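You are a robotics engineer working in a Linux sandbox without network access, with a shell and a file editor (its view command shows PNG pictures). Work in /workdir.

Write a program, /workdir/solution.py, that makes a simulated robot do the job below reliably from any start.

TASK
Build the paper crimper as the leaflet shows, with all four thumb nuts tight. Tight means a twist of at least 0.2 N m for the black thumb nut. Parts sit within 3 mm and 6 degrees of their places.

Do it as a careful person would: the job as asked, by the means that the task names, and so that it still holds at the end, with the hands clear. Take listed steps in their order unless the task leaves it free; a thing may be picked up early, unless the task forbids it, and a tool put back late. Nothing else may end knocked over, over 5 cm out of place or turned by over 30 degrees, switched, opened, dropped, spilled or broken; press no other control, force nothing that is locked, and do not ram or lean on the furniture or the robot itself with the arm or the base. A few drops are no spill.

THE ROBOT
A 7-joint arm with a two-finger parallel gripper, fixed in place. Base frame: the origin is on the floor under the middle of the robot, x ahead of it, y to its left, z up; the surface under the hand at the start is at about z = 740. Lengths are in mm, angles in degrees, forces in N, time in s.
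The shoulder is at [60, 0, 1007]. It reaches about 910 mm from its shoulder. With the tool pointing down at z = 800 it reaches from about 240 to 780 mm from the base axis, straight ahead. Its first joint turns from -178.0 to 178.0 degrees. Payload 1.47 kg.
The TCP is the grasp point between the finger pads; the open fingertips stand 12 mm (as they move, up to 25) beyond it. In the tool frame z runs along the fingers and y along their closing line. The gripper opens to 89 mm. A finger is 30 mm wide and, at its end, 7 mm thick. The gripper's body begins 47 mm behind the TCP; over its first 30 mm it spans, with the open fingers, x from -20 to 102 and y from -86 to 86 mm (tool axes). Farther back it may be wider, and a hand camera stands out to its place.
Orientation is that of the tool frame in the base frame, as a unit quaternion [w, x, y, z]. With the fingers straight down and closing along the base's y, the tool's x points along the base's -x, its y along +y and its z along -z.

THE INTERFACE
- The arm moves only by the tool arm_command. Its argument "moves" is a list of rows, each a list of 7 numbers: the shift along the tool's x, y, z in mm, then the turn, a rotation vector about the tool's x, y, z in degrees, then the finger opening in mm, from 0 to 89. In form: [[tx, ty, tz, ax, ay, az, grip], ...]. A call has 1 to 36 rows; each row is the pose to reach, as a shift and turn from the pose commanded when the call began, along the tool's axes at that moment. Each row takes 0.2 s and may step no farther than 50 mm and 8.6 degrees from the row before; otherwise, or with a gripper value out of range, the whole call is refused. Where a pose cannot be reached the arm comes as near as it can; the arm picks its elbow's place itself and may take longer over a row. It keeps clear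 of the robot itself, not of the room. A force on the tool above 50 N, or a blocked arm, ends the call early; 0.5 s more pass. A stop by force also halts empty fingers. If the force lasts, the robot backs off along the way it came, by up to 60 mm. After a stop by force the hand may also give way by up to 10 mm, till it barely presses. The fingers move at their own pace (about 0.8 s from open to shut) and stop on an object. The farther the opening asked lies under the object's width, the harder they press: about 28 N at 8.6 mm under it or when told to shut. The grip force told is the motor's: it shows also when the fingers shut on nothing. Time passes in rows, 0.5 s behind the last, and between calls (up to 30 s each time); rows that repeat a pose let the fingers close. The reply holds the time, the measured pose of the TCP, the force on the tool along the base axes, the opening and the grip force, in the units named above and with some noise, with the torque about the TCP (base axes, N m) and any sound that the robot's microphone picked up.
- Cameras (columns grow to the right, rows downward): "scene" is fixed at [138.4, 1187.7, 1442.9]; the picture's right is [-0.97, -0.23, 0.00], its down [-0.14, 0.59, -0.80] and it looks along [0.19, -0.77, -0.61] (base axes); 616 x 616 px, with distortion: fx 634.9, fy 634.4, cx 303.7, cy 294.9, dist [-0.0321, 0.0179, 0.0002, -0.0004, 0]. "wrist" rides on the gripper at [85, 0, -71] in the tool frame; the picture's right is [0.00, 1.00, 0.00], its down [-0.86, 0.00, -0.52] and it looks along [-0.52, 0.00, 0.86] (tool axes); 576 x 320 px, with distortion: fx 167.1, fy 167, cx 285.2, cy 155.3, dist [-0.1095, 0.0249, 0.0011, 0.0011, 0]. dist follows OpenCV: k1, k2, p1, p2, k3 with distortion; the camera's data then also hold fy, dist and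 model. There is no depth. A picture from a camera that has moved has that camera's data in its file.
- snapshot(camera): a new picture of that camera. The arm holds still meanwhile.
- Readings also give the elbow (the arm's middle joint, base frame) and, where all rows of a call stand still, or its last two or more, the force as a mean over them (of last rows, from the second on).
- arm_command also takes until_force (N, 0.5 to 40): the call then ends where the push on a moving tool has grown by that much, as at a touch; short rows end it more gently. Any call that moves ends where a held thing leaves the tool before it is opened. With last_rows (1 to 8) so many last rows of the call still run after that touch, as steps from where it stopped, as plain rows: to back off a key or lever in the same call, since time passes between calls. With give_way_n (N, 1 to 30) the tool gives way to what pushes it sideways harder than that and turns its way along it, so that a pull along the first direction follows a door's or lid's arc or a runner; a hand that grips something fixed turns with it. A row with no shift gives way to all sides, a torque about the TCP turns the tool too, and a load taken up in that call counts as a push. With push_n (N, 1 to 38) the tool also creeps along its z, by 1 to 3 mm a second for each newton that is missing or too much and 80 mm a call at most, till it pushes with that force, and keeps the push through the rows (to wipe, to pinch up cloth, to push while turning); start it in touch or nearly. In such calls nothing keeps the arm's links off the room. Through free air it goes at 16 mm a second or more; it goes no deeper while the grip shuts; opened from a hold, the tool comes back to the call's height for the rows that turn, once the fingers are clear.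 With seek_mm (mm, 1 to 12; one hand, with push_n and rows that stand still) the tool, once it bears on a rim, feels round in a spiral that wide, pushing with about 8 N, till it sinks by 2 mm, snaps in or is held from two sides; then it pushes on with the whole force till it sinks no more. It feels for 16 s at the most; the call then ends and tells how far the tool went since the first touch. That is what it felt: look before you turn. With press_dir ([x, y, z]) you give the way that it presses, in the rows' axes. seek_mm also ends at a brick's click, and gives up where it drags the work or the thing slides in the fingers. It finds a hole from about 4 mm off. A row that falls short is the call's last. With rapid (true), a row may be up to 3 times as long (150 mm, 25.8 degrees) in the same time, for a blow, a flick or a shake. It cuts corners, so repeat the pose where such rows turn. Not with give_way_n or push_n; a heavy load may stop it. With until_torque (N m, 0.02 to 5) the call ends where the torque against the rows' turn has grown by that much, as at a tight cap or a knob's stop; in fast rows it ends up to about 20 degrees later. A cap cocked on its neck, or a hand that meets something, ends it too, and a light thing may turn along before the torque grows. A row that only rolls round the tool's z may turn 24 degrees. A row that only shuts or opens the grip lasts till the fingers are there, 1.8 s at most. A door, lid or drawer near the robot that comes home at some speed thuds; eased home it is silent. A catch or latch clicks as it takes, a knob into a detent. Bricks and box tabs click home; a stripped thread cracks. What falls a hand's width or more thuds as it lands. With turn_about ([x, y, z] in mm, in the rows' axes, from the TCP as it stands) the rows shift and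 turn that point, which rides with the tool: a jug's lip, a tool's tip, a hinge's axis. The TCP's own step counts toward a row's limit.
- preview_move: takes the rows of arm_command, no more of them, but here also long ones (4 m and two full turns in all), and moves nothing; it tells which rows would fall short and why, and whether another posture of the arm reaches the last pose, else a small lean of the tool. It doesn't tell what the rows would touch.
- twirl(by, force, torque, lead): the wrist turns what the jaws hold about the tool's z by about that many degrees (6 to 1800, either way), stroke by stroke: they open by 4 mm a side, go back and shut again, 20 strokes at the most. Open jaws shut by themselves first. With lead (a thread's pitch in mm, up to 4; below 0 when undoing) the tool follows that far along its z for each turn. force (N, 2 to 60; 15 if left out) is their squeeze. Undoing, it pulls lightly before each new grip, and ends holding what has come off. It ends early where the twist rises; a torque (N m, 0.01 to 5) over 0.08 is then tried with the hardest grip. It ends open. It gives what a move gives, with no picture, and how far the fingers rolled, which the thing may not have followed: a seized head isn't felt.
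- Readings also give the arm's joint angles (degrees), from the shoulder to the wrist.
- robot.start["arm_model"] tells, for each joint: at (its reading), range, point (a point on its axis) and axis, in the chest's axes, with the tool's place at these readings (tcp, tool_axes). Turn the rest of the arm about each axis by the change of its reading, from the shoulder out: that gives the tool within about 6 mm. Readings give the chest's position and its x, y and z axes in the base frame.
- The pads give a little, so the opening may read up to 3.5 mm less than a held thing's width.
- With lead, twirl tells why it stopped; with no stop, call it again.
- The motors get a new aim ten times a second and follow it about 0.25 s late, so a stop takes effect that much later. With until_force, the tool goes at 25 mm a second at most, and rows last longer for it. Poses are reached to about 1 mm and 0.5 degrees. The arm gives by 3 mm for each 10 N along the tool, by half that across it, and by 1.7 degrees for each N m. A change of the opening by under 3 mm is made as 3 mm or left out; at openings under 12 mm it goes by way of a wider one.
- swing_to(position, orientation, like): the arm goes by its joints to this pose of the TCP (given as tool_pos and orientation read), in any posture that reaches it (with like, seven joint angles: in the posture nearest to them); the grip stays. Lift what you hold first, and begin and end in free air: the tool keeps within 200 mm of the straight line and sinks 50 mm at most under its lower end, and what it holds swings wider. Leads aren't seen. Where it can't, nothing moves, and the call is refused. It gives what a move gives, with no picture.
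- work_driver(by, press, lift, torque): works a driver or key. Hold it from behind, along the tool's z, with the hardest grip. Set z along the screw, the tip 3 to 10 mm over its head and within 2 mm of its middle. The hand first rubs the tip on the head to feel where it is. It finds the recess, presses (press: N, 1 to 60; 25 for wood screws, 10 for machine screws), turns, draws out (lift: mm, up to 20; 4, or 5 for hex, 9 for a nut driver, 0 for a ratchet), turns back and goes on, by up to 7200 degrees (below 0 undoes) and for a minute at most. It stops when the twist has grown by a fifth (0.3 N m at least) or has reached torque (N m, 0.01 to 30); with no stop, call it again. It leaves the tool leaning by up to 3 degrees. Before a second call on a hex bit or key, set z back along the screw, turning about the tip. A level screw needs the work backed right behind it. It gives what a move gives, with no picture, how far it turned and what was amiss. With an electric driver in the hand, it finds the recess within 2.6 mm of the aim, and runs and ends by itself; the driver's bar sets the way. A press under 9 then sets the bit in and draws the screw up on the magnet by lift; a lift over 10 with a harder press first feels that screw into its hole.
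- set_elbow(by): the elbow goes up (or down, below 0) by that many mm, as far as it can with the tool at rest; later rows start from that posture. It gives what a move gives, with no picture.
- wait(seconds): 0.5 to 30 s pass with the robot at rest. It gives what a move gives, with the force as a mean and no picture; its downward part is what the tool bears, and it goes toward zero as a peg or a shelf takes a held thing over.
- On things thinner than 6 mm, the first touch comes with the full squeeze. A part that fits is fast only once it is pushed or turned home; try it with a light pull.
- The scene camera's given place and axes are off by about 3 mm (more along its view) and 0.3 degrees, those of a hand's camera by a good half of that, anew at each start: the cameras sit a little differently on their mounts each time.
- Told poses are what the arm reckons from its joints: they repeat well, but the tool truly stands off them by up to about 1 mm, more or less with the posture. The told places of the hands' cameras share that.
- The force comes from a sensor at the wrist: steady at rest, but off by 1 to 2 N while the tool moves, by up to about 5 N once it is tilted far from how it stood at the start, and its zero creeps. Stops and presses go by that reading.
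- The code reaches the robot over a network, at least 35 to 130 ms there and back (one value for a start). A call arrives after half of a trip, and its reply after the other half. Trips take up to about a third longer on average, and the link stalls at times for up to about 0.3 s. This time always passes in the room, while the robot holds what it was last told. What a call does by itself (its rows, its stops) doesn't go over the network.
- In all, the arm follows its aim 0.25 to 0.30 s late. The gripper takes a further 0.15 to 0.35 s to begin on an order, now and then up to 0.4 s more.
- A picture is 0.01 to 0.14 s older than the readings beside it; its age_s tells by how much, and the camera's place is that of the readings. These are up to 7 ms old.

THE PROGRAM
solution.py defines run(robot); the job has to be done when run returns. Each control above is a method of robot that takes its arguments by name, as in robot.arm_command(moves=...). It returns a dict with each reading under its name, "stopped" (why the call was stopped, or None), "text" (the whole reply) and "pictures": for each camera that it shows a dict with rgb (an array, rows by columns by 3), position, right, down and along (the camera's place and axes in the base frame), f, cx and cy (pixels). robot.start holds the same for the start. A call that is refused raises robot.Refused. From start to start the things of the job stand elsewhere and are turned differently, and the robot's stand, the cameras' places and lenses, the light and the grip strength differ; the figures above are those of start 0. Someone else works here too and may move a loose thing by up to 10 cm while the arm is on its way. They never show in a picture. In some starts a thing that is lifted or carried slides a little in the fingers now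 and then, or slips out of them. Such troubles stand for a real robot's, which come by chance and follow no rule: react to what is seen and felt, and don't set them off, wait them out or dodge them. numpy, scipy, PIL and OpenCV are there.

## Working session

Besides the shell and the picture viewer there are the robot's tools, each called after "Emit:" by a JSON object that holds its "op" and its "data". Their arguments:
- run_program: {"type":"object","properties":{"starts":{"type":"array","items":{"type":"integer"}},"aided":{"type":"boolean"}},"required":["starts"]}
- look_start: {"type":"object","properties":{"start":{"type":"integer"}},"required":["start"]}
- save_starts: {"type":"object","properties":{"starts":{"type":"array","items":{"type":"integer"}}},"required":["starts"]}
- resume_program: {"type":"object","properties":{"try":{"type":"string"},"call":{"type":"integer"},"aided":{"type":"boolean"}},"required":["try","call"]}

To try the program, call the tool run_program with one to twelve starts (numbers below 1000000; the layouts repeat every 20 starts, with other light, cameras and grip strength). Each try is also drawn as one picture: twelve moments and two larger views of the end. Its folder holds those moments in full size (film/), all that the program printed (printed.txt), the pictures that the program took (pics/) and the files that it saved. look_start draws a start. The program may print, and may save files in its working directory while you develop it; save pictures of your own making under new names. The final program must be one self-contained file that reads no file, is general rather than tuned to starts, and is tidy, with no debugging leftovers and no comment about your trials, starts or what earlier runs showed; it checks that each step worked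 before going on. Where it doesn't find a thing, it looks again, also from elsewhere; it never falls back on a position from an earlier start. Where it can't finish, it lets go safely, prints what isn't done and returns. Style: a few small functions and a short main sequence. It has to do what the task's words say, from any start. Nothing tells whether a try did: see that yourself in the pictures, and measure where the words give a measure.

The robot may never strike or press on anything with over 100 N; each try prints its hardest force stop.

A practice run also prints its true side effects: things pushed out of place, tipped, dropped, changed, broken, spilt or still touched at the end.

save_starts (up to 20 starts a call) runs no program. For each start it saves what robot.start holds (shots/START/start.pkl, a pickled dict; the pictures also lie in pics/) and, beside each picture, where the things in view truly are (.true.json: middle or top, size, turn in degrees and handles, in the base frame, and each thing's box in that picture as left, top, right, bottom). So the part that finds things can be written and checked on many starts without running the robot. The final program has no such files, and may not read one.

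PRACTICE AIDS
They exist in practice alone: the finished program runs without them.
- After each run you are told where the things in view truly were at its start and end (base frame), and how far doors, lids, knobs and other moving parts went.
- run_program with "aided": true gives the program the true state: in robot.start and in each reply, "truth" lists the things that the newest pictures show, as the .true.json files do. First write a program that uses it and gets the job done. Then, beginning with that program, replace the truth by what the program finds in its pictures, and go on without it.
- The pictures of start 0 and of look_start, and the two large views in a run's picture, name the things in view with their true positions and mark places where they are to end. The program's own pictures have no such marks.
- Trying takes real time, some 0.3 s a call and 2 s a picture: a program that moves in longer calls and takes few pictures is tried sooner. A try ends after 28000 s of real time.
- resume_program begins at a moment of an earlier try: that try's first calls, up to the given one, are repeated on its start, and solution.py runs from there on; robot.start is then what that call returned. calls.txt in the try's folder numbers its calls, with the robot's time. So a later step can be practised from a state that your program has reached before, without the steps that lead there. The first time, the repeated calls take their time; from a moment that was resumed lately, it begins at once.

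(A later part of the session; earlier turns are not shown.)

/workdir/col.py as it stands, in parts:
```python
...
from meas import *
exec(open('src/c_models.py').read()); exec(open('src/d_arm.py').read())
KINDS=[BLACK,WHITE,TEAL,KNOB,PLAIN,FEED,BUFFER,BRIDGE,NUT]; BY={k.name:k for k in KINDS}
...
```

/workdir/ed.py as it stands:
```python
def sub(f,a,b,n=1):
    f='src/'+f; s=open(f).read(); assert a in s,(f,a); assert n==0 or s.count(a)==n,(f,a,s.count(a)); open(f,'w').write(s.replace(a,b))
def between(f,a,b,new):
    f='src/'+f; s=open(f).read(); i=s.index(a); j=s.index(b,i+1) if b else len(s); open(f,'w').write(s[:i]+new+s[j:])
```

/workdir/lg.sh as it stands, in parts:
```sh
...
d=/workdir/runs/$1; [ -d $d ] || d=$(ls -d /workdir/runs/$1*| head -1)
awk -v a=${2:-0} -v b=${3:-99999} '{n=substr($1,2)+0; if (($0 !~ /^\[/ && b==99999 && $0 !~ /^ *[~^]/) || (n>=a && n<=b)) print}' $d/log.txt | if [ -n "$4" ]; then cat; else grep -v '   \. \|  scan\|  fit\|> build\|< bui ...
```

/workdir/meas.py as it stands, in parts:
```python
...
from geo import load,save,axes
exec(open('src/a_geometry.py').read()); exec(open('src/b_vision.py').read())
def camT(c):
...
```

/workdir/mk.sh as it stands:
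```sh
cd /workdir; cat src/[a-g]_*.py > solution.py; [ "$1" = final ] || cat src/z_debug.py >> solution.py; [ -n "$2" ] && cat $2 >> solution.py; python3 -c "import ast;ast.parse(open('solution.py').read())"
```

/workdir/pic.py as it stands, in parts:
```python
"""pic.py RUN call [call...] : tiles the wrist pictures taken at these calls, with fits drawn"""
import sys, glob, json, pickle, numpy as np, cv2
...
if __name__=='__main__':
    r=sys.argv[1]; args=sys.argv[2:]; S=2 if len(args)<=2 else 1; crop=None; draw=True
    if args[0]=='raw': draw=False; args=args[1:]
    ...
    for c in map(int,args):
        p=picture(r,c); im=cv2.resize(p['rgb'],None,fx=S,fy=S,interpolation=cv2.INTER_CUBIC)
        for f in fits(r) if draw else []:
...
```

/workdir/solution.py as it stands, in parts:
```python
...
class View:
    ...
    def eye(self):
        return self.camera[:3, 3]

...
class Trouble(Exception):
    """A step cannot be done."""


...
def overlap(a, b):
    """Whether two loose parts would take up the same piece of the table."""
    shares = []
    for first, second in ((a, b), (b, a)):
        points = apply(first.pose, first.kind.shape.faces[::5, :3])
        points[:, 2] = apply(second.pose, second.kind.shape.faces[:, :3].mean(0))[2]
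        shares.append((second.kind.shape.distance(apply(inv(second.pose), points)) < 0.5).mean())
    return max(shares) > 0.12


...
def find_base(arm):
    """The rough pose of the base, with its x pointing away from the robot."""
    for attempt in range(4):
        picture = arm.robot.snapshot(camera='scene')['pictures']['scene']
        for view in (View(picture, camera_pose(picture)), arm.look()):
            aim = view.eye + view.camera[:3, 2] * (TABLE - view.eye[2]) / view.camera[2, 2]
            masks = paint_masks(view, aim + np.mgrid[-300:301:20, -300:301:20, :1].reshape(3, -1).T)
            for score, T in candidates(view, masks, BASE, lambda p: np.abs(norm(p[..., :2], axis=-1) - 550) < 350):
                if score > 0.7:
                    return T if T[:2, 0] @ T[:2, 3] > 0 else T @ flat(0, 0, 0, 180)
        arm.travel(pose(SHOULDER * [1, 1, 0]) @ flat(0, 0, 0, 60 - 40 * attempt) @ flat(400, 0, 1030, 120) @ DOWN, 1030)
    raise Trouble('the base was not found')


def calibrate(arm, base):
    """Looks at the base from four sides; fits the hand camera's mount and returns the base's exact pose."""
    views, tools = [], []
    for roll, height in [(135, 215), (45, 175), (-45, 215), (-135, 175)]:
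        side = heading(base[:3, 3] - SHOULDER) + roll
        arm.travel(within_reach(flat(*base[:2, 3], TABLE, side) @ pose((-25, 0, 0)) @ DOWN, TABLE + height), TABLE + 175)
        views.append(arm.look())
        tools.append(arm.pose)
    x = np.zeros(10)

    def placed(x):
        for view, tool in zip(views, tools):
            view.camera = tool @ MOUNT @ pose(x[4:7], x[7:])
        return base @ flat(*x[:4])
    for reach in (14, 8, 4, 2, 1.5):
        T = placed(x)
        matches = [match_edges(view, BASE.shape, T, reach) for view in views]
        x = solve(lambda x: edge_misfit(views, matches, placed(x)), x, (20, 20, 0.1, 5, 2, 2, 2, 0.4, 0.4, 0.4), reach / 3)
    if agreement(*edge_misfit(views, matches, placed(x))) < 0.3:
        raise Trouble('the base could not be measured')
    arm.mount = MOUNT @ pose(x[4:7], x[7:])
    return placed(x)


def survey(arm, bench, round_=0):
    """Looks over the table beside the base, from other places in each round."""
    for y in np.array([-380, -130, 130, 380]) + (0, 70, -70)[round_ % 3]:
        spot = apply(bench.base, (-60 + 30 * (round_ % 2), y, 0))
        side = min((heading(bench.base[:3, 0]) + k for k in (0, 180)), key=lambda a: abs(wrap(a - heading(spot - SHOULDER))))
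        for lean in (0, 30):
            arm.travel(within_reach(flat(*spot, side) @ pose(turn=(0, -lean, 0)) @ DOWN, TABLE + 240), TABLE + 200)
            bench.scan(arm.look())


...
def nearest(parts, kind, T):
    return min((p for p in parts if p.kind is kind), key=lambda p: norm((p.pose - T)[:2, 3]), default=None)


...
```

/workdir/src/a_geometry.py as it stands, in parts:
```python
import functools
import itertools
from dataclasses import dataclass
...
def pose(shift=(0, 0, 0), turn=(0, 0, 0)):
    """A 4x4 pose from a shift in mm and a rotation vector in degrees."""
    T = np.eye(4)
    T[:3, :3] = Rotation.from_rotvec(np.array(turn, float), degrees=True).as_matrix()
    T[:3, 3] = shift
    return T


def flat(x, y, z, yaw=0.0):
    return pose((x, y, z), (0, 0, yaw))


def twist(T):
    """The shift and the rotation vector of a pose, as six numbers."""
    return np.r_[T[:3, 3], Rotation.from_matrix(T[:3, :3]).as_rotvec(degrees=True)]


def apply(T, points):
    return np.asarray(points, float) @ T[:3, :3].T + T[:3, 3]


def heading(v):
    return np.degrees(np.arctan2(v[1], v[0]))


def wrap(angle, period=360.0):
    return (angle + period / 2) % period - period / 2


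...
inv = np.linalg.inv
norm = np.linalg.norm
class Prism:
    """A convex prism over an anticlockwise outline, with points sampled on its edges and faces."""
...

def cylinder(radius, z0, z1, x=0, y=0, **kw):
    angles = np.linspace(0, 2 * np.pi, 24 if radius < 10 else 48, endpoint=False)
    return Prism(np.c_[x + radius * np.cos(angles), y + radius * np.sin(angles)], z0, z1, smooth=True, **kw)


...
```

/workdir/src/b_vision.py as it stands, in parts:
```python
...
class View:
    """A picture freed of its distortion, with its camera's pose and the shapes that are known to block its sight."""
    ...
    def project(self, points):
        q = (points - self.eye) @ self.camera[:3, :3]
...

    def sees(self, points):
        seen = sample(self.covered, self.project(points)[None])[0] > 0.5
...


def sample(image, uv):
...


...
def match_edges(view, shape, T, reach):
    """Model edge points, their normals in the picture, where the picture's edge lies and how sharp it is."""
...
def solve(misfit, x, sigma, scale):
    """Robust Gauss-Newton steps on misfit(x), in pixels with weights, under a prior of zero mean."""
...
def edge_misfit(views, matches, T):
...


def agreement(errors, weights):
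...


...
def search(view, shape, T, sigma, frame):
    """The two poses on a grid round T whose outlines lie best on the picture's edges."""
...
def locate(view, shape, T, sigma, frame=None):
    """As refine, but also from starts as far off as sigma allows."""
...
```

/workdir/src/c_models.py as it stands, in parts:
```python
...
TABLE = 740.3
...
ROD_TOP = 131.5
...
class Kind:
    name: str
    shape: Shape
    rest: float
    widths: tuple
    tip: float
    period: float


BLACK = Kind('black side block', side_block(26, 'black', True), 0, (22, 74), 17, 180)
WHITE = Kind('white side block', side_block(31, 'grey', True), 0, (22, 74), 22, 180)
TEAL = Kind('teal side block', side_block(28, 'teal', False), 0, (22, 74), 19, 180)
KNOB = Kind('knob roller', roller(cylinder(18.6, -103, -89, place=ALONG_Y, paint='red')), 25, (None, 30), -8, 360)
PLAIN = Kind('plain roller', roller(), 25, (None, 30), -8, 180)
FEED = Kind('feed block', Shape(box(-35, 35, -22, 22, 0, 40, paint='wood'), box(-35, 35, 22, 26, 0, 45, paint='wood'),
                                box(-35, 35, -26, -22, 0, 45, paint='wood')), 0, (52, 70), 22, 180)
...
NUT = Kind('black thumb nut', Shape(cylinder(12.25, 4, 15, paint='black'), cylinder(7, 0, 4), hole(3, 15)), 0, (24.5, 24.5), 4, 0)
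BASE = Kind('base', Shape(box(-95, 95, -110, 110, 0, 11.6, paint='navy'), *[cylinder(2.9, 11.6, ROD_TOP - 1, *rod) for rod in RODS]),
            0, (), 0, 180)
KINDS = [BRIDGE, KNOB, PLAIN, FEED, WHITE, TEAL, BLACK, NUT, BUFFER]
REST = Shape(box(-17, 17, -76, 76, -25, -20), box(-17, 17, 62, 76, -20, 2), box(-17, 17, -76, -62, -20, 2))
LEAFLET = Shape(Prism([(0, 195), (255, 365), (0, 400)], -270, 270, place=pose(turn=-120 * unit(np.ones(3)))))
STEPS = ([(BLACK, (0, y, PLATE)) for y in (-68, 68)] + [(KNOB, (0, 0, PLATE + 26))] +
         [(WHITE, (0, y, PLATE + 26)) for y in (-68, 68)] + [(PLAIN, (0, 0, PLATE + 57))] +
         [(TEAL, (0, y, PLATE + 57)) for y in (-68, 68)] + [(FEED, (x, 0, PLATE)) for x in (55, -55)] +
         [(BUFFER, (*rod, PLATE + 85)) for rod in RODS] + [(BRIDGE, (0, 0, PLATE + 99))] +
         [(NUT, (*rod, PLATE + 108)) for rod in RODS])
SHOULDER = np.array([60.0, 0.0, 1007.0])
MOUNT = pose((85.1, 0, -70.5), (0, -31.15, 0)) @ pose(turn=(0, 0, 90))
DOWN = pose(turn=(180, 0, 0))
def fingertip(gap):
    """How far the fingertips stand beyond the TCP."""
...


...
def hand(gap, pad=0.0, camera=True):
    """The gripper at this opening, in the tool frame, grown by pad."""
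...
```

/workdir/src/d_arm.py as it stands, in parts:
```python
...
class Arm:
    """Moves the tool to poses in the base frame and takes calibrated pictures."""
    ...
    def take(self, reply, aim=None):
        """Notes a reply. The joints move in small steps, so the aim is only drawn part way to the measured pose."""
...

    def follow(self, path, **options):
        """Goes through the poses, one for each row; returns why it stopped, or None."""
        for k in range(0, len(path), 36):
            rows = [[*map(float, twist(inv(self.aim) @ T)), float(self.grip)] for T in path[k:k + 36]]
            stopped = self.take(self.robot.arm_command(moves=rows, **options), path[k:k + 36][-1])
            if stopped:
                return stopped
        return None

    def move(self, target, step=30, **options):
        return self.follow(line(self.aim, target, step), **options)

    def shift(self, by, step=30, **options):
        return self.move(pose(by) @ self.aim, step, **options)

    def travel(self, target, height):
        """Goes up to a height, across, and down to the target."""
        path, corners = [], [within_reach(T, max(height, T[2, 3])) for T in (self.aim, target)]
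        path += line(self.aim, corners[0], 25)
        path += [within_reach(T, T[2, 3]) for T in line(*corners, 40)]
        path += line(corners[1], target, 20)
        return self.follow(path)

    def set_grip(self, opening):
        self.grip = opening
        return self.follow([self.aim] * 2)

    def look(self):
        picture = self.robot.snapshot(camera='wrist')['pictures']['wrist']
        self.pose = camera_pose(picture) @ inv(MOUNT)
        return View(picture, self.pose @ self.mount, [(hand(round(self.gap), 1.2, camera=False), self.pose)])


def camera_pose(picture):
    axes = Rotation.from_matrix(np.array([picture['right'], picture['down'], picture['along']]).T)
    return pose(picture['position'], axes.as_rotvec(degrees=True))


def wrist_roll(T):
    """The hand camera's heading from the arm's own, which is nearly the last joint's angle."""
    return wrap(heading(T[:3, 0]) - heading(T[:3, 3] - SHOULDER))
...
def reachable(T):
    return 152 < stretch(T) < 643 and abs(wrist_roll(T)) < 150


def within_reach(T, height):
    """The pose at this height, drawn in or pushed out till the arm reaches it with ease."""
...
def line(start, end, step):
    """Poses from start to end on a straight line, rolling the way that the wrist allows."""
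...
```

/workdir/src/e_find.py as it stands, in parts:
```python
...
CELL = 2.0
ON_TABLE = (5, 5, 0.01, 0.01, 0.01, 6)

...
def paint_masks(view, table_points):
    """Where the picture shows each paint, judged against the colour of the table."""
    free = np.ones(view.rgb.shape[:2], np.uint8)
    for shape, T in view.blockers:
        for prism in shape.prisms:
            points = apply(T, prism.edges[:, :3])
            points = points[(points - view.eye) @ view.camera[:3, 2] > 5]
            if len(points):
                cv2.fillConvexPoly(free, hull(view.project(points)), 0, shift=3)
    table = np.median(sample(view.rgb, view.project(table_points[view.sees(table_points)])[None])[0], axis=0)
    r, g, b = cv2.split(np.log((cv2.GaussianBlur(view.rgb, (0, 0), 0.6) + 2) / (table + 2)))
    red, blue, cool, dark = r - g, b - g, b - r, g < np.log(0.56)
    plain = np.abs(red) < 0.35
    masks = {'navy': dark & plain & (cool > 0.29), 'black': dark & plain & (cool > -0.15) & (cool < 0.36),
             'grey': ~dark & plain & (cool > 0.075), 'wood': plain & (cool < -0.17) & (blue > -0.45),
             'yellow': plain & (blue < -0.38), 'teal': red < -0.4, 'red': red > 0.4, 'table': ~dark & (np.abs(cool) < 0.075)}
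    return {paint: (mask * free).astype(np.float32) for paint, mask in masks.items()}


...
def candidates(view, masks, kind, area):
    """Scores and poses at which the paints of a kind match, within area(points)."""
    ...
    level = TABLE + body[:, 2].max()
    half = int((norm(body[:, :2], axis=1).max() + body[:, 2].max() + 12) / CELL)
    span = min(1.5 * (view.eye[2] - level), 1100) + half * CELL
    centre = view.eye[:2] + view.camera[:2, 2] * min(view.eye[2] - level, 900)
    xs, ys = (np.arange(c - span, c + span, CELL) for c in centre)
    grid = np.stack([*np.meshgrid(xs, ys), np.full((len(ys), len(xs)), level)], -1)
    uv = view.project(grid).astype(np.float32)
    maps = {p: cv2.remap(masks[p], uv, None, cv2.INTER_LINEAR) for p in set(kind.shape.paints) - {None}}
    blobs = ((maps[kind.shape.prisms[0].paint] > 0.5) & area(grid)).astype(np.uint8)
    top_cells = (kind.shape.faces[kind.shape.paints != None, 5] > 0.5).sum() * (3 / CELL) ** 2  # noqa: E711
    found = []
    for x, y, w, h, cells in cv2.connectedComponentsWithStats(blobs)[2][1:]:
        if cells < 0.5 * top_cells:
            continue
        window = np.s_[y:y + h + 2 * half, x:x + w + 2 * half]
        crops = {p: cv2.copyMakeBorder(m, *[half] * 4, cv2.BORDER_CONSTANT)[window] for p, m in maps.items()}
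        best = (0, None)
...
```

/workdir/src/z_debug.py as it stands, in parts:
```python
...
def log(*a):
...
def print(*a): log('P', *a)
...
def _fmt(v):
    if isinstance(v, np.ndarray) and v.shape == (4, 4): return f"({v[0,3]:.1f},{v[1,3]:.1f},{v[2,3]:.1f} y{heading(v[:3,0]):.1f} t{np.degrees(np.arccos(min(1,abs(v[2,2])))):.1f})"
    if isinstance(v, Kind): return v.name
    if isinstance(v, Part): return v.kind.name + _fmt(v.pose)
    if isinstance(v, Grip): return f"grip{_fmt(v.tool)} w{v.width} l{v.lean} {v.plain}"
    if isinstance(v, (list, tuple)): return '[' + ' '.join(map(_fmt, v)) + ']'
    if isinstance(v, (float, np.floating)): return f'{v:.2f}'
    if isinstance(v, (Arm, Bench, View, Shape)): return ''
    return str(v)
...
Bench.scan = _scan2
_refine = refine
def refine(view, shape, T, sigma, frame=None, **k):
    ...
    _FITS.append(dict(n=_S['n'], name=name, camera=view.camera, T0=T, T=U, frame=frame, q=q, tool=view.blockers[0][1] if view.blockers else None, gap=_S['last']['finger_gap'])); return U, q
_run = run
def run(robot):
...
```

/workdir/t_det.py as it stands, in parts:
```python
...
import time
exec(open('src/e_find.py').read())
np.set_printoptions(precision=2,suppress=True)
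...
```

```bash
cd /workdir && python3 - <<'E'
from ed import *
between('d_arm.py','    def follow','def camera_pose','''    def follow(self, path, **options):
        """Goes through the poses, one for each row; returns whether it got to the last."""
        for k in range(0, len(path), 36):
            rows = [[*map(float, twist(inv(self.aim) @ T)), float(self.grip)] for T in path[k:k + 36]]
            if self.take(self.robot.arm_command(moves=rows, **options), path[k:k + 36][-1]):
                return False
        return norm((self.pose - path[-1])[:3, 3]) < 4

    def move(self, target, step=30, **options):
        return self.follow(line(self.aim, target, step), **options)

    def shift(self, by, step=30, **options):
        return self.move(pose(by) @ self.aim, step, **options)

    def travel(self, target, height):
        """Goes up to a height, across, and down to the target; returns whether it got there."""
        first, second = [within_reach(T, max(height, T[2, 3])) for T in (self.aim, target)]
        self.follow(line(self.aim, first, 25) + [within_reach(T, T[2, 3]) for T in line(first, second, 40)])
        if self.reply['stopped']:
            return False
        self.raise_elbow()
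        return self.move(target, 20)

    def raise_elbow(self):
        """Brings the elbow back over the line from shoulder to hand, from which it drifts."""
        joints = list(self.reply['joint angles'])
        if abs(joints[2]) > 20:
            joints[0], joints[2], joints[4] = heading(self.aim[:3, 3] - SHOULDER), 0, 0
            x, y, z, w = Rotation.from_matrix(self.aim[:3, :3]).as_quat().tolist()
            with contextlib.suppress(self.robot.Refused):
                self.take(self.robot.swing_to(position=self.aim[:3, 3].tolist(), orientation=[w, x, y, z], like=joints), self.aim)

    def set_grip(self, opening):
        self.grip = opening
        self.follow([self.aim] * 2)

    def look(self):
        picture = self.robot.snapshot(camera='wrist')['pictures']['wrist']
        self.pose = camera_pose(picture) @ inv(MOUNT)
        return View(picture, self.pose @ self.mount, [(hand(round(self.gap), 1.2, camera=False), self.pose)])


''')
sub('a_geometry.py','import functools\n','import contextlib\nimport functools\n')
sub('d_arm.py','152 < stretch','160 < stretch')
sub('c_models.py','MOUNT = pose((85.1, 0, -70.5), (0, -31.15, 0))','MOUNT = pose((85.1, 0.2, -70.3), (0, -31.15, 0))')
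sub('e_find.py','free = np.ones(view.rgb.shape[:2], np.uint8)','free = view.covered.astype(np.uint8)')
sub('e_find.py','(5, 5, 0.01, 0.01, 0.01, 6)','(5, 5, 0.01, 0.01, 0.01, 4)')
E
cat > src/f_bench.py <<'E'
# ---------------------------------------------------------------- what is known of the bench

NEAR = 300.0


class Trouble(Exception):
    """A step cannot be done."""


@dataclass(eq=False)
class Part:
    kind: Kind
    pose: np.ndarray
    seen_from: float = NEAR


def separation(shape, T, other, U):
    """About the least distance between two shapes, up to 30; below zero where they overlap."""
    least = 30.0
    for a, b, there in ((shape, other, inv(U) @ T), (other, shape, inv(T) @ U)):
        points = apply(there, a.faces[:, :3])
        least = b.distance(points[norm(points, axis=1) < b.radius + 30]).min(initial=least)
    return least


def overlap(a, b):
    """Whether two loose parts would take up the same piece of the table."""
    shares = []
    for first, second in ((a, b), (b, a)):
        points = apply(first.pose, first.kind.shape.faces[::5, :3])
        points[:, 2] = apply(second.pose, second.kind.shape.faces[:, :3].mean(0))[2]
        shares.append((second.kind.shape.distance(apply(inv(second.pose), points)) < 0.5).mean())
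    return max(shares) > 0.12


def sightings(view, masks, kind, area):
    """The parts of a kind that the view shows on the table; near ones are fitted by their edges."""
    shape = kind.shape
    for score, T in candidates(view, masks, kind, area):
        tops = apply(T, shape.faces[shape.faces[:, 5] > 0.5, :3] * [1.2, 1.1, 1])
        round_it = circle(shape.radius + 12, 24) + [*T[:2, 3], TABLE]
        if (score < (0.66 if kind.rest else 0.78) or view.sees(tops).mean() < 0.95 or
                sample(masks['table'], view.project(round_it)[None]).mean() < 0.35):
            continue
        distance = norm(T[:3, 3] - view.eye)
        if distance < NEAR:
            quality, T = locate(view, shape, T, ON_TABLE)
            if quality < 0.55:
                continue
        yield Part(kind, T, max(distance, NEAR))


class Bench:
    """The base, the parts built onto it (in its frame), and the loose parts as last seen."""

    def __init__(self, base):
        self.base, self.leaflet, self.built, self.loose, self.rests, self.misses = base, base, [], [], {}, []

    def assembly(self):
        return [(BASE.shape, self.base)] + [(p.kind.shape, self.base @ p.pose) for p in self.built]

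    def obstacles(self, but=None):
        return (self.assembly() + [(LEAFLET, self.leaflet)] + [(REST, T) for T in self.rests.values()] +
                [(p.kind.shape, p.pose) for p in self.loose if p is not but])

    def scan(self, view):
        """Notes the loose parts that the view shows, and returns them."""
        view.blockers += self.assembly() + [(LEAFLET, self.leaflet)]
        masks = paint_masks(view, apply(self.leaflet, np.mgrid[-200:181:20, -600:601:20, :1].reshape(3, -1).T))
        seen = []

        def area(points):
            x, y, _ = np.moveaxis(apply(inv(self.leaflet), points), -1, 0)
            steep = norm(points[..., :2] - view.eye[:2], axis=-1) < 1.5 * (view.eye[2] - TABLE)
            return steep & (np.abs(x) < 360) & (np.abs(y) < 700) & (norm(points[..., :2], axis=-1) > 170)

        def outranks(old, new):
            larger = old.kind.paint == new.kind.paint and KINDS.index(old.kind) < KINDS.index(new.kind)
            return old in seen or old.seen_from < new.seen_from or (larger and new.seen_from > NEAR)
        for kind in KINDS:
            if sum(p.kind is kind for p in self.built) < sum(k is kind for k, _ in STEPS):
                for part in sightings(view, masks, kind, area):
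                    clash = [p for p in self.loose if overlap(p, part)]
                    if not any(outranks(p, part) for p in clash):
                        seen.append(part)
                        self.loose = [p for p in self.loose if p not in clash] + [part]
                        if kind.rest:
                            self.rests[kind] = part.pose
        return seen

    def likeliest(self, kind, spot):
        """The loose part of a kind that was missed least often and lies nearest."""
        def doubt(part):
            at = part.pose[:2, 3]
            return sum(norm(at - miss) < 25 for miss in self.misses), norm(at - spot[:2])
        return min((p for p in self.loose if p.kind is kind), key=doubt, default=None)


def find_base(arm):
    """The rough pose of the base, with its x pointing away from the robot."""
    for attempt in range(4):
        picture = arm.robot.snapshot(camera='scene')['pictures']['scene']
        for view in (View(picture, camera_pose(picture)), arm.look()):
            aim = view.eye + view.camera[:3, 2] * (TABLE - view.eye[2]) / view.camera[2, 2]
            masks = paint_masks(view, aim + np.mgrid[-300:301:20, -300:301:20, :1].reshape(3, -1).T)
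            for score, T in candidates(view, masks, BASE, lambda p: np.abs(norm(p[..., :2], axis=-1) - 550) < 350):
                if score > 0.7:
                    return T if T[:2, 0] @ T[:2, 3] > 0 else T @ flat(0, 0, 0, 180)
        arm.travel(pose(SHOULDER * [1, 1, 0]) @ flat(0, 0, 0, 60 - 40 * attempt) @ flat(400, 0, 1030, 120) @ DOWN, 1030)
    raise Trouble('the base was not found')


def calibrate(arm, base):
    """Looks at the base from four sides; fits the hand camera's mount and returns the base's exact pose."""
    views, tools = [], []
    for roll, height in [(135, 215), (45, 175), (-45, 215), (-135, 175)]:
        side = heading(base[:3, 3] - SHOULDER) + roll
        arm.travel(within_reach(flat(*base[:2, 3], TABLE, side) @ pose((-25, 0, 0)) @ DOWN, TABLE + height), TABLE + 175)
        views.append(arm.look())
        tools.append(arm.pose)
    x = np.zeros(10)

    def placed(x):
        for view, tool in zip(views, tools):
            view.camera = tool @ MOUNT @ pose(x[4:7], x[7:])
        return base @ flat(*x[:4])
    for reach in (14, 8, 4, 2, 1.5):
        T = placed(x)
        matches = [match_edges(view, BASE.shape, T, reach) for view in views]
        x = solve(lambda x: edge_misfit(views, matches, placed(x)), x, (20, 20, 0.1, 5, 2, 2, 2, 0.4, 0.4, 0.4), reach / 3)
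    if agreement(*edge_misfit(views, matches, placed(x))) < 0.3:
        raise Trouble('the base could not be measured')
    arm.mount = MOUNT @ pose(x[4:7], x[7:])
    return placed(x)


def survey(arm, bench, round_=0):
    """Looks over the table beside the base, from other places in each round."""
    for y in np.array([-380, -130, 130, 380]) + (0, 70, -70)[round_ % 3]:
        spot = apply(bench.leaflet, (-60 + 30 * (round_ % 2), y, 0))
        side = min((heading(bench.leaflet[:3, 0]) + k for k in (0, 180)), key=lambda a: abs(wrap(a - heading(spot - SHOULDER))))
        for lean in (0, 30):
            arm.travel(within_reach(flat(*spot, side) @ pose(turn=(0, -lean, 0)) @ DOWN, TABLE + 240), TABLE + 200)
            bench.scan(arm.look())


E
cat > src/g_job.py <<'E'
# ---------------------------------------------------------------- picking up

OVER_RODS = TABLE + ROD_TOP + 15
HELD_FAST = (1.5, 0.4, 0.5, 0.2, 2, 0.3)
HELD_LOOSELY = (7, 0.4, 5, 0.2, 10, 0.3)


@dataclass
class Grip:
    """The tool's pose in a part's frame; a plain grip is one that the part can be built in with."""
    kind: Kind
    tool: np.ndarray
    width: float
    lean: float
    plain: bool


def grips(kind):
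    for side in range(0, 360, 90 if kind.period else 15):
        width = kind.widths[side // 90 % 2]
        if width is None:
            continue
        if kind.rest:
            for lean in (0, 18, -18, 36, -36):
                tool = flat(0, 0, 0, side) @ pose(turn=(lean, 0, 0)) @ pose((0, 0, fingertip(width) + kind.tip)) @ DOWN
                yield Grip(kind, tool, width, abs(lean), True)
            continue
        for lean in (0, 10, -10, 20, -20, 30, 40, 50):
            corner = 15 * np.clip(lean / 30, -1, 1)
            low = kind.tip if lean == 0 else max(3, kind.tip - 10) + (15 - abs(corner)) * abs(np.sin(np.radians(lean)))
            tool = flat(0, 0, low, side) @ pose(turn=(0, -lean, 0)) @ pose((corner, 0, fingertip(width))) @ DOWN
            yield Grip(kind, tool, width, abs(lean), lean == 0 and width == min(w for w in kind.widths if w))


def clearance(gap, tool, obstacles):
    shape = hand(round(gap))
    return min(separation(shape, tool, other, T) for other, T in obstacles)


def choose_grip(bench, part):
    """The plainest grip that the arm reaches with room for the fingers."""
    options = [g for g in grips(part.kind) if all(reachable(pose((0, 0, up)) @ part.pose @ g.tool) for up in (0, 35))]
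    options.sort(key=lambda g: (not g.plain, g.lean + g.width / 5, abs(wrist_roll(part.pose @ g.tool))))
    near = [(s, T) for s, T in bench.obstacles(part) if s is LEAFLET or norm((T - part.pose)[:2, 3]) < 280]
    for needed in (3, 0):
        for grip in options:
            if clearance(grip.width + 12, part.pose @ grip.tool, near) > needed:
                return grip
    return None


def approach(arm, bench, part):
    """Brings the open fingers over the part; returns the part as seen from there and its grip, or None."""
    tool = None
    for _ in range(4):
        grip = choose_grip(bench, part)
        if grip is None:
            return None
        if tool is not None and arm.grip == grip.width + 12 and norm(twist(inv(tool) @ part.pose @ grip.tool)[3:]) < 20:
            return part, grip
        arm.grip, tool = grip.width + 12, part.pose @ grip.tool
        hover = within_reach(tool, tool[2, 3] + 45 + part.kind.shape.radius)
        arm.travel(hover, OVER_RODS + 30 if norm((hover - arm.pose)[:2, 3]) > 10 else 0)
        again = [p for p in bench.scan(arm.look()) if p.kind is part.kind and norm((p.pose - part.pose)[:2, 3]) < 35]
        if part in bench.loose:
            bench.loose.remove(part)
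        if not again:
            return None
        part = again[0]
    return None


def pick(arm, bench, part):
    """Takes the part and lifts it; returns its grip as measured, or None."""
    found = approach(arm, bench, part)
    if not found:
        return None
    part, grip = found
    arm.move(pose((0, 0, 30)) @ part.pose @ grip.tool, 12)
    quality, T = locate(arm.look(), part.kind.shape, part.pose, ON_TABLE)
    if quality > 0.55 and arm.move(pose((0, 0, 24)) @ T @ grip.tool, 4) and arm.move(T @ grip.tool, 4, until_force=6):
        arm.set_grip(grip.width - 10)
        if abs(arm.gap - grip.width) < 3:
            offset = twist(inv(T @ grip.tool) @ arm.pose)
            grip.tool = grip.tool @ pose(offset[:3] * [1, 0, 1], offset[3:] * [0, 1, 0])
            bench.loose.remove(part)
            track(arm.look(), arm, grip)
            arm.shift((0, 0, 35), 8)
            return grip if holding(arm, grip) else None
        arm.set_grip(grip.width + 12)
    arm.shift((0, 0, 30), 10)
    return None


def holding(arm, grip):
    return arm.gap > grip.width - 5 and arm.reply['grip_force'] > 8


def track(view, arm, grip):
    """Measures how the part sits in the fingers; returns whether it has slid."""
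    before, pads = arm.pose @ inv(grip.tool), arm.pose @ pose((0, 0, 20))
    quality, T = refine(view, grip.kind.shape, before, HELD_FAST, pads)
    other, U = locate(view, grip.kind.shape, before, HELD_LOOSELY, pads)
    T = U if other > quality + 0.1 else T
    grip.tool = inv(T) @ arm.pose
    view.blockers.append((grip.kind.shape, T))
    change = twist(inv(pads) @ T @ inv(before) @ pads)
    print('track', round(quality, 2), round(other, 2), change.round(1))
    return norm(change[:3]) > 2 or norm(change[3:]) > 3


# ---------------------------------------------------------------- putting down

def carry(arm, grip, target):
    """Carries the held part over the rods to a pose; returns whether it is still held."""
    arm.travel(target @ grip.tool, OVER_RODS + 20 + grip.tool[2, 3])
    return holding(arm, grip)


def release(arm, grip, rise):
    arm.set_grip(grip.width + 9)
    arm.shift((0, 0, rise), 12)


def free_spot(bench, grip, here):
    """A pose on the table where the held part can be put down and then gripped plainly."""
    spots = [apply(bench.leaflet, (x, y, 0)) for x in range(-150, 101, 25) for y in range(-500, 501, 25)]
    spots = [s for s in spots if 380 < norm((s - SHOULDER)[:2]) < 660]
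    obstacles = bench.obstacles()

    def merit(spot):
        room = min(shape.distance(apply(inv(T), [spot + (0, 0, 5)]))[0] for shape, T in obstacles)
        return min(room, 90) - 0.05 * norm(spot - here[:3, 3])
    for spot in sorted(spots, key=merit, reverse=True)[:30]:
        swing = heading(spot - SHOULDER) - heading(here[:3, 3] - SHOULDER)
        for yaw in (0, 30, -30, 60, -60, 90, -90):
            T = flat(*spot, heading(here[:3, 0]) + swing + yaw)
            if (reachable(T @ grip.tool) and clearance(grip.width + 9, T @ grip.tool, obstacles) > 8 and
                    min(separation(grip.kind.shape, T, *o) for o in obstacles) > 20):
                return T
    raise Trouble(f'no room to set down the {grip.kind.name}')


def set_aside(arm, bench, grip):
    """Puts the held part down to take it anew."""
    T = bench.rests.get(grip.kind)
    T = free_spot(bench, grip, arm.pose @ inv(grip.tool)) if T is None else facing(T, grip)
    if carry(arm, grip, pose((0, 0, 25)) @ T):
        track(arm.look(), arm, grip)
        arm.move(pose((0, 0, 12)) @ T @ grip.tool, 4)
        arm.move(pose((0, 0, -6)) @ T @ grip.tool, 1.5, until_force=4)
        bench.loose.append(Part(grip.kind, T))
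        release(arm, grip, 50)


def facing(T, grip):
    """Of the poses in which the held part looks the same as in T, the one that is easiest on the wrist."""
    turned = [T @ flat(0, 0, 0, yaw) for yaw in np.arange(0, 360, grip.kind.period or 30)]
    return min(turned, key=lambda U: abs(wrist_roll(U @ grip.tool)))


def follow_base(view, bench):
    """Measures the base again, as the arm sees it from here."""
    view.blockers += bench.assembly()[1:]
    quality, T = refine(view, BASE.shape, bench.base, (0.5, 0.5, 0.05, 0.01, 0.01, 0.2), bench.base)
    if quality > 0.4:
        bench.base = T


def lower(arm, target, step, slack):
    """Goes down to the target, feeling round where the held part catches; returns whether it got within slack of it."""
    for radius in (0.9, 1.2, 1.5, 1.9, None):
        arm.move(target, step, until_force=6)
        if arm.pose[2, 3] < target[2, 3] + slack:
            return True
        if radius is None or arm.reply['grip_force'] < 8:
            return False
        print('caught', round(arm.pose[2, 3] - target[2, 3], 1), (arm.pose - target)[:2, 3].round(1))
        centre = pose((0, 0, arm.pose[2, 3] - target[2, 3] - 1.2)) @ target
        arm.follow([pose(radius * np.sin(a / 6) * np.array([np.cos(a), np.sin(a), 0])) @ centre @ flat(0, 0, 0, 0.6 * np.sin(2.5 * a))
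                    for a in np.linspace(0, 6 * np.pi, 22)])


def insert(arm, bench, grip, place):
    """Lowers the held part over its rods, pins or bearings; returns whether it went in."""
    kind, top = grip.kind, ROD_TOP - place[2]
    entry, clear = {FEED: 9, KNOB: 7, PLAIN: 7}.get(kind, top), top + (22 if kind.rest else 12)
    seat = inv(bench.base) @ facing(bench.base @ pose(place), grip)

    def tool(height):
        return pose((0, 0, height)) @ bench.base @ seat @ grip.tool
    if not carry(arm, grip, tool(clear) @ inv(grip.tool)):
        return False
    view = arm.look()
    if track(view, arm, grip):
        return False
    follow_base(view, bench)
    arm.move(tool(clear - 6), 3)
    if entry < top:
        arm.move(tool(entry + 5), 5, until_force=6)
    stop = max(0, TABLE + ROD_TOP - 44 - tool(0)[2, 3]) if kind in (BLACK, WHITE) else 0
    if kind is NUT:
        done = screw(arm, tool)
    else:
        done = (lower(arm, tool(max(entry - 17, 3)), 1.5, 1.5) and lower(arm, tool(stop + 3), 4, 1.5) and
                lower(arm, tool(stop or -3), 1, 1.5 if stop else 4.8) and holding(arm, grip))
    print('seat', done, round(arm.pose[2, 3] - tool(0)[2, 3], 1), round(stop, 1))
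    if not done:
        arm.move(tool(clear), 4, until_force=20)
        return False
    release(arm, grip, max(TABLE + ROD_TOP + 35 - arm.pose[2, 3], 25))
    check_seat(arm, bench, kind, seat)
    bench.built.append(Part(kind, seat))
    return True


def check_seat(arm, bench, kind, seat):
    view = arm.look()
    view.blockers += bench.assembly()
    quality, T = locate(view, kind.shape, bench.base @ seat, (0.55, 0.55, 12, 0.3, 0.3, 0.4))
    print('seated', round(quality, 2), twist(inv(bench.base @ seat) @ T).round(1))


def screw(arm, tool):
    arm.move(tool(0), 0.7, until_force=3)
    print('nut touch', (arm.pose - tool(0))[:3, 3].round(1))
    for _ in range(5):
        arm.take(arm.robot.twirl(by=1800, force=15, torque=0.35, lead=1.0))
        print('twirl', (arm.pose - tool(0))[:3, 3].round(1), arm.reply['stopped'], arm.reply['text'].split('\\n')[-1])
        arm.look()
        if arm.reply['stopped']:
            break
    return True


def build(arm, bench, kind, place):
    """Fetches a part of this kind and builds it in."""
    for attempt in range(10):
        part = bench.likeliest(kind, arm.pose[:3, 3])
        if part is None:
            survey(arm, bench, attempt + 1)
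            continue
        grip = pick(arm, bench, part)
        if grip is None:
            bench.misses.append(part.pose[:2, 3])
        elif grip.plain and insert(arm, bench, grip, place):
            return
        elif holding(arm, grip):
            set_aside(arm, bench, grip)
        else:
            raise Trouble('lost')
    raise Trouble(f'the {kind.name} could not be built in')


def run(robot):
    arm = Arm(robot)
    bench = Bench(calibrate(arm, find_base(arm)))
    survey(arm, bench)
    for kind, place in STEPS:
        build(arm, bench, kind, place)
E
python3 - <<'E'
from ed import *
sub('a_geometry.py','''def cylinder(radius, z0, z1, x=0, y=0, **kw):
    angles = np.linspace(0, 2 * np.pi, 24 if radius < 10 else 48, endpoint=False)
    return Prism(np.c_[x + radius * np.cos(angles), y + radius * np.sin(angles)], z0, z1, smooth=True, **kw)
''','''def circle(radius, n):
    angles = np.arange(n) * 2 * np.pi / n
    return radius * np.c_[np.cos(angles), np.sin(angles), np.zeros(n)]


def cylinder(radius, z0, z1, x=0, y=0, **kw):
    return Prism(circle(radius, 24 if radius < 10 else 48)[:, :2] + (x, y), z0, z1, smooth=True, **kw)
''')
sub('c_models.py','''    period: float

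''','''    period: float

    @property
    def paint(self):
        return self.shape.prisms[0].paint

''')
sub('e_find.py','maps[kind.shape.prisms[0].paint]','maps[kind.paint]')
between('z_debug.py','_refine = refine','_run = run','''def _wrapfit(fn):
    def g(view, shape, T, sigma, frame=None):
        _S['depth'] += 1; q, U = fn(view, shape, T, sigma, frame); _S['depth'] -= 1
        if _S['depth']: return q, U
        F = T if frame is None else frame
        name = next((x.name for x in KINDS + [BASE] if x.shape is shape), '?')
        log('  fit', name, fn.__name__[:3], _fmt(U), twist(inv(F) @ U @ inv(T) @ F).round(1), f'q={q:.2f}')
        _FITS.append(dict(n=_S['n'], name=name, camera=view.camera, T0=T, T=U, frame=frame, q=q, sigma=sigma, tool=view.blockers[0][1] if view.blockers else None, gap=_S['last']['finger_gap'])); return q, U
    return g
refine = _wrapfit(refine); locate = _wrapfit(locate)
''')
sub('z_debug.py','''f"grip{_fmt(v.tool)} w''','''f"{v.kind.name}{_fmt(v.tool)} w''')
s=open('pic.py').read().replace("im=cv2.resize(p['rgb'],None","im=cv2.resize(View(p,np.eye(4)).rgb.clip(0,255).astype(np.uint8),None").replace("crop=None;","crop=[28,30,628,330];")
open('pic.py','w').write(s)
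E
cat > sm.py <<'E'
"""sm.py RUN... : one-line-per-step summary"""
import sys, glob, re
for pat in sys.argv[1:]:
  for d in sorted(glob.glob(f'/workdir/runs/{pat}*')):
    out=[]; last=''
    for l in open(d+'/log.txt'):
        m=re.match(r'\[(\d+) (\d+)s\] +(.*)',l)
        if not m:
            if 'Error' in l or 'Trouble:' in l: out.append('\n'+l.strip()[-150:])
            continue
        n,t,s=m.groups(); s=re.sub(r' +',' ',s); last=f'{n} calls {t}s'
        if s.startswith('> build'): out.append(f"| {n}:{s.split()[2][:3]}{s.split(' [')[0].split()[-1][0]}")
        elif s.startswith('< pick None'): out.append(f'MISS@{n}')
        elif s.startswith('> set_aside'): out.append('aside'+re.search(r' l(\d+)',s).group(1))
        elif s.startswith('> survey'): out.append('SURVEY')
        elif s.startswith('P caught'): out.append('c'+s.split()[2])
        elif s.startswith('P track'):
            v=[float(x) for x in re.findall(r'-?\d+\.?\d*',s)]
            if max(v[:2])<0.65 or max(map(abs,v[2:]))>1.6: out.append(f'TRACK@{n}'+s[7:])
        elif s.startswith('P seated'):
            v=[float(x) for x in re.findall(r'-?\d+\.?\d*',s)]; out.append(f'q{v[0]:.1f}'+(f'OFF@{n}{v[1:]}' if max(map(abs,v[1:]))>2 else ''))
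        elif s.startswith('P seat '):
            w=s.split()
            if w[2]!='True' or abs(float(w[3])-float(w[4]))>1.3: out.append(f'SEAT@{n} '+' '.join(w[2:]))
        elif s.startswith('P '): out.append(f'<{n} {s[2:160]}>')
        elif s.startswith('. '):
            x=s.split('] ')[-1] if not s.endswith(']') else ''
            x=s[s.index(' j [')+1:].split(']',1)[1].strip()
            if x and 'changed by as much' not in x and not s.startswith('. twirl'): out.append(f'!{n}:{x[:110]}!')
        elif s.startswith('mount'): last+=' real '+s.split()[-1]
    print(d.split('/')[-1], last, ' '.join(out)); print()
E
bash mk.sh
```

```text
(no output)
```

Emit:
{"op": "run_program", "data": {"starts": [1,4]}}

```text
start 1: the program ran to its end; ended at 1566 s after 569 calls; force stops 0; side effects: none; picture: runs/014_start1/film.png
truly, at the start (base frame, mm): black side block middle [470.0, 150.0, 753.0], turned 142.0 degrees; black side block middle [441.0, -404.0, 753.0], turned 103.0 degrees; white side block middle [372.0, 192.0, 755.0], turned 1.0 degrees; white side block middle [341.0, -202.0, 755.0], turned 122.0 degrees; teal side block middle [472.0, 36.0, 754.0], turned 4.0 degrees; teal side block middle [437.0, -309.0, 754.0], turned -69.0 degrees; knob roller middle [584.0, -411.0, 765.0], turned -90.0 degrees; plain roller middle [586.0, 100.0, 765.0], turned -90.0 degrees; crimper bridge middle [323.0, -334.0, 744.0], turned -91.0 degrees; yellow buffer middle [418.0, 280.0, 747.0], turned 72.0 degrees; yellow buffer middle [676.0, -113.0, 747.0], turned 90.0 degrees; yellow buffer middle [415.0, 67.0, 747.0], turned 61.0 degrees; yellow buffer middle [679.0, -256.0, 747.0], turned 144.0 degrees; feed block middle [355.0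, -104.0, 762.0], turned 103.0 degrees; feed block middle [412.0, -598.0, 762.0], turned 151.0 degrees; black thumb nut middle [327.0, 68.0, 747.0], turned 42.0 degrees
truly, at the end (base frame, mm): black side block middle [530.0, -82.0, 767.0], turned 91.0 degrees; black side block middle [531.0, -217.0, 767.0], turned 90.0 degrees; white side block middle [530.0, -82.0, 795.0], turned -90.0 degrees; white side block middle [530.0, -218.0, 795.0], turned 90.0 degrees; teal side block middle [531.0, -82.0, 825.0], turned -90.0 degrees; teal side block middle [530.0, -218.0, 825.0], turned -90.0 degrees; knob roller middle [531.0, -161.0, 779.0], turned -90.0 degrees; plain roller middle [530.0, -150.0, 810.0], turned 90.0 degrees; crimper bridge middle [530.0, -150.0, 857.0], turned -90.0 degrees; yellow buffer middle [556.0, -82.0, 846.0], turned 10.0 degrees; yellow buffer middle [504.0, -218.0, 846.0], turned 82.0 degrees; yellow buffer middle [505.0, -82.0, 846.0], turned 59.0 degrees; yellow buffer middle [557.0, -218.0, 846.0], turned 143.0 degrees; feed block middle [585.0, -150.0, 776.0], turned 90.0 degrees; feed block middle [476.0, -150.0, 776.0], turned -90.0 degrees; black thumb nut middle [504.0, -218.0, 869.0], turned -22.0 degrees

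start 4: the program ran to its end; ended at 1072 s after 580 calls; force stops 0; side effects: none; picture: runs/014_start4/film.png
truly, at the start (base frame, mm): black side block middle [630.0, 454.0, 753.0], turned 171.0 degrees; black side block middle [289.0, -42.0, 753.0], turned -4.0 degrees; white side block middle [290.0, 407.0, 755.0], turned -20.0 degrees; white side block middle [439.0, -141.0, 755.0], turned -45.0 degrees; teal side block middle [299.0, 548.0, 754.0], turned -119.0 degrees; teal side block middle [337.0, -124.0, 754.0], turned -6.0 degrees; knob roller middle [534.0, -161.0, 765.0], turned -90.0 degrees; plain roller middle [536.0, 350.0, 765.0], turned -90.0 degrees; crimper bridge middle [302.0, 198.0, 744.0], turned 97.0 degrees; yellow buffer middle [393.0, 258.0, 747.0], turned -146.0 degrees; yellow buffer middle [394.0, 522.0, 747.0], turned 136.0 degrees; yellow buffer middle [627.0, 58.0, 747.0], turned 169.0 degrees; yellow buffer middle [626.0, -23.0, 747.0], turned -91.0 degrees; feed block middle [442.0, 397.0, 762.0], turned -162.0 degrees; feed block middle [394.0, -349.0, 762.0], turned -15.0 degrees; black thumb nut middle [629.0, 197.0, 747.0], turned 150.0 degrees
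truly, at the end (base frame, mm): black side block middle [481.0, 32.0, 767.0], turned 91.0 degrees; black side block middle [480.0, 169.0, 767.0], turned 90.0 degrees; white side block middle [481.0, 169.0, 795.0], turned -90.0 degrees; white side block middle [481.0, 32.0, 795.0], turned -90.0 degrees; teal side block middle [429.0, -104.0, 754.0], turned 53.0 degrees; teal side block middle [481.0, 32.0, 825.0], turned 90.0 degrees; knob roller middle [481.0, 89.0, 780.0], turned -90.0 degrees; plain roller middle [481.0, 101.0, 811.0], turned -90.0 degrees; crimper bridge middle [302.0, 198.0, 744.0], turned 97.0 degrees; yellow buffer middle [393.0, 258.0, 747.0], turned -146.0 degrees; yellow buffer middle [394.0, 522.0, 747.0], turned 136.0 degrees; yellow buffer middle [627.0, 58.0, 747.0], turned 169.0 degrees; yellow buffer middle [626.0, -23.0, 747.0], turned -91.0 degrees; feed block middle [442.0, 397.0, 762.0], turned -162.0 degrees; feed block middle [394.0, -349.0, 762.0], turned -15.0 degrees; black thumb nut middle [629.0, 197.0, 747.0], turned 150.0 degrees
EXC Trouble('the teal side block could not be built in')
```

```bash
cd /workdir && python3 sm.py 014 | cut -c1-5000
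```

```text
014_start1 569 calls 1566s real 3279 SURVEY | 43:blab MISS@49 MISS@52 q0.6 | 73:blab MISS@76 c3.7 q0.5 | 99:knor TRACK@109 0.48 0.55 [ 0.1 0.2 -0.5 0. -0. -0. ] TRACK@113 0.61 0.63 [ 0. 0.2 -0.4 0. 0.3 -0.2] q0.7 | 121:whib q1.0 | 141:whib q0.9 | 161:plar TRACK@170 0.56 0.6 [ 0.2 -0. -0.1 0. -0.7 -0.1] q0.7 | 182:teab q0.9 | 202:teab c4.1 q0.9 | 224:feeb q1.0OFF@245[0.2, -0.1, 2.6, -0.0, -0.2, 0.0] | 245:feeb q0.9 | 267:yelb c15.3 c3.8 q0.9 | 291:yelb q0.8 | 311:yelb TRACK@325 0.78 0.9 [-1.9 0.2 2. -0. 1.4 0. ] aside0 TRACK@346 0.79 0.94 [-2. 0.1 1.9 -0. -0.3 -0. ] aside0 TRACK@366 0.84 0.95 [-1.8 0.1 1.7 -0. 1. 0. ] aside0 q0.9 | 393:yelb c3.8 q0.9 | 416:crib q0.8 | 436:blan <451 nut touch [0.1 0.1 5.9]> <452 twirl [ 0.2 -0.2 3.9] None clock: 792.0> <454 twirl [ 0.6 -0.3 0.8] None clock: 863.1> <456 twirl [ 0.1 -0.2 0.6] the twist at the wrist rose to the torque asked for clock: 885.9> q0.8 | 460:blan aside10 <493 nut touch [-0.4 0.2 5.6]> <494 twirl [-0.6 -0.5 2.5] None clock: 998.3> <496 twirl [-0.2 -0.4 0.3] None clock: 1059.6> <498 twirl [-0. 0.4 0.9] the twist at the wrist rose to the torque asked for clock: 1095.4> q0.8 | 502:blan TRACK@511 0.69 0.83 [ -6.4 0.1 6.9 -0. -12.8 -0. ] aside30 <534 nut touch [-0.4 0.1 5.4]> <535 twirl [ 0.1 -0.3 2.8] None clock: 1211.7> <537 twirl [ 0.2 -0.1 0.7] None clock: 1272.3> <539 twirl [-0.2 -0.5 0.3] the twist at the wrist rose to the torque asked for clock: 1307.0> q1.0 | 543:blan <558 nut touch [-0.1 -0.3 8.4]> <559 twirl [-0.6 0.2 6.9] None clock: 1392.5> <561 twirl [-0.9 0.4 4.6] None clock: 1453.4> <563 twirl [2.2 0.6 3.8] None clock: 1513.7> <565 twirl [-0.1 0.1 4.8] the twist at the wrist rose to the torque asked for clock: 1563.5> SEAT@566 True 4.7 0 q0.9

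014_start4 580 calls 1072s real 2585 SURVEY | 42:blab aside10 c3.5 c3.3 c3.3 c3.3 SEAT@84 False 103.8 30.4 aside0 c3.7 q0.7 | 115:blab aside10 c3.1 q0.8 | 154:knor TRACK@163 0.54 0.55 [ 0.2 0.1 0.2 0. -0.1 0.3] TRACK@167 0.62 0.63 [ 0.5 -0. 0.1 0. -0.3 0. ] q0.8 | 175:whib c16.2 c4.2 q1.0 | 200:whib c4.4 q1.0 | 223:plar q0.6 | 244:teab c3.7 c2.8 q0.9 | 268:teab c16.2 c3.6 c3.6 c3.4 SEAT@292 False 46.7 0 aside0 c16.5 c3.5 c3.4 c3.4 SEAT@324 False 46.9 0 aside0 c16.7 c16.2 c16.5 c3.5 SEAT@355 False 46.9 0 aside0 c16.7 c16.6 c16.6 c4.1 SEAT@386 False 47.0 0 aside0 c16.7 c16.6 c16.5 c3.6 SEAT@417 False 47.1 0 aside0 c16.6 c16.4 c16.3 c16.4 SEAT@448 False 59.8 0 aside0 c16.4 c16.5 c16.5 c16.5 SEAT@479 False 47.2 0 aside0 c16.9 c16.6 c16.6 c16.7 SEAT@510 False 47.2 0 aside0 c16.7 c16.5 c16.4 c16.4 SEAT@541 False 57.8 0 aside0 c16.6 c16.5 c16.3 c16.3 SEAT@572 False 59.8 0 aside0 
<run_path>.Trouble: the teal side block could not be built in
```

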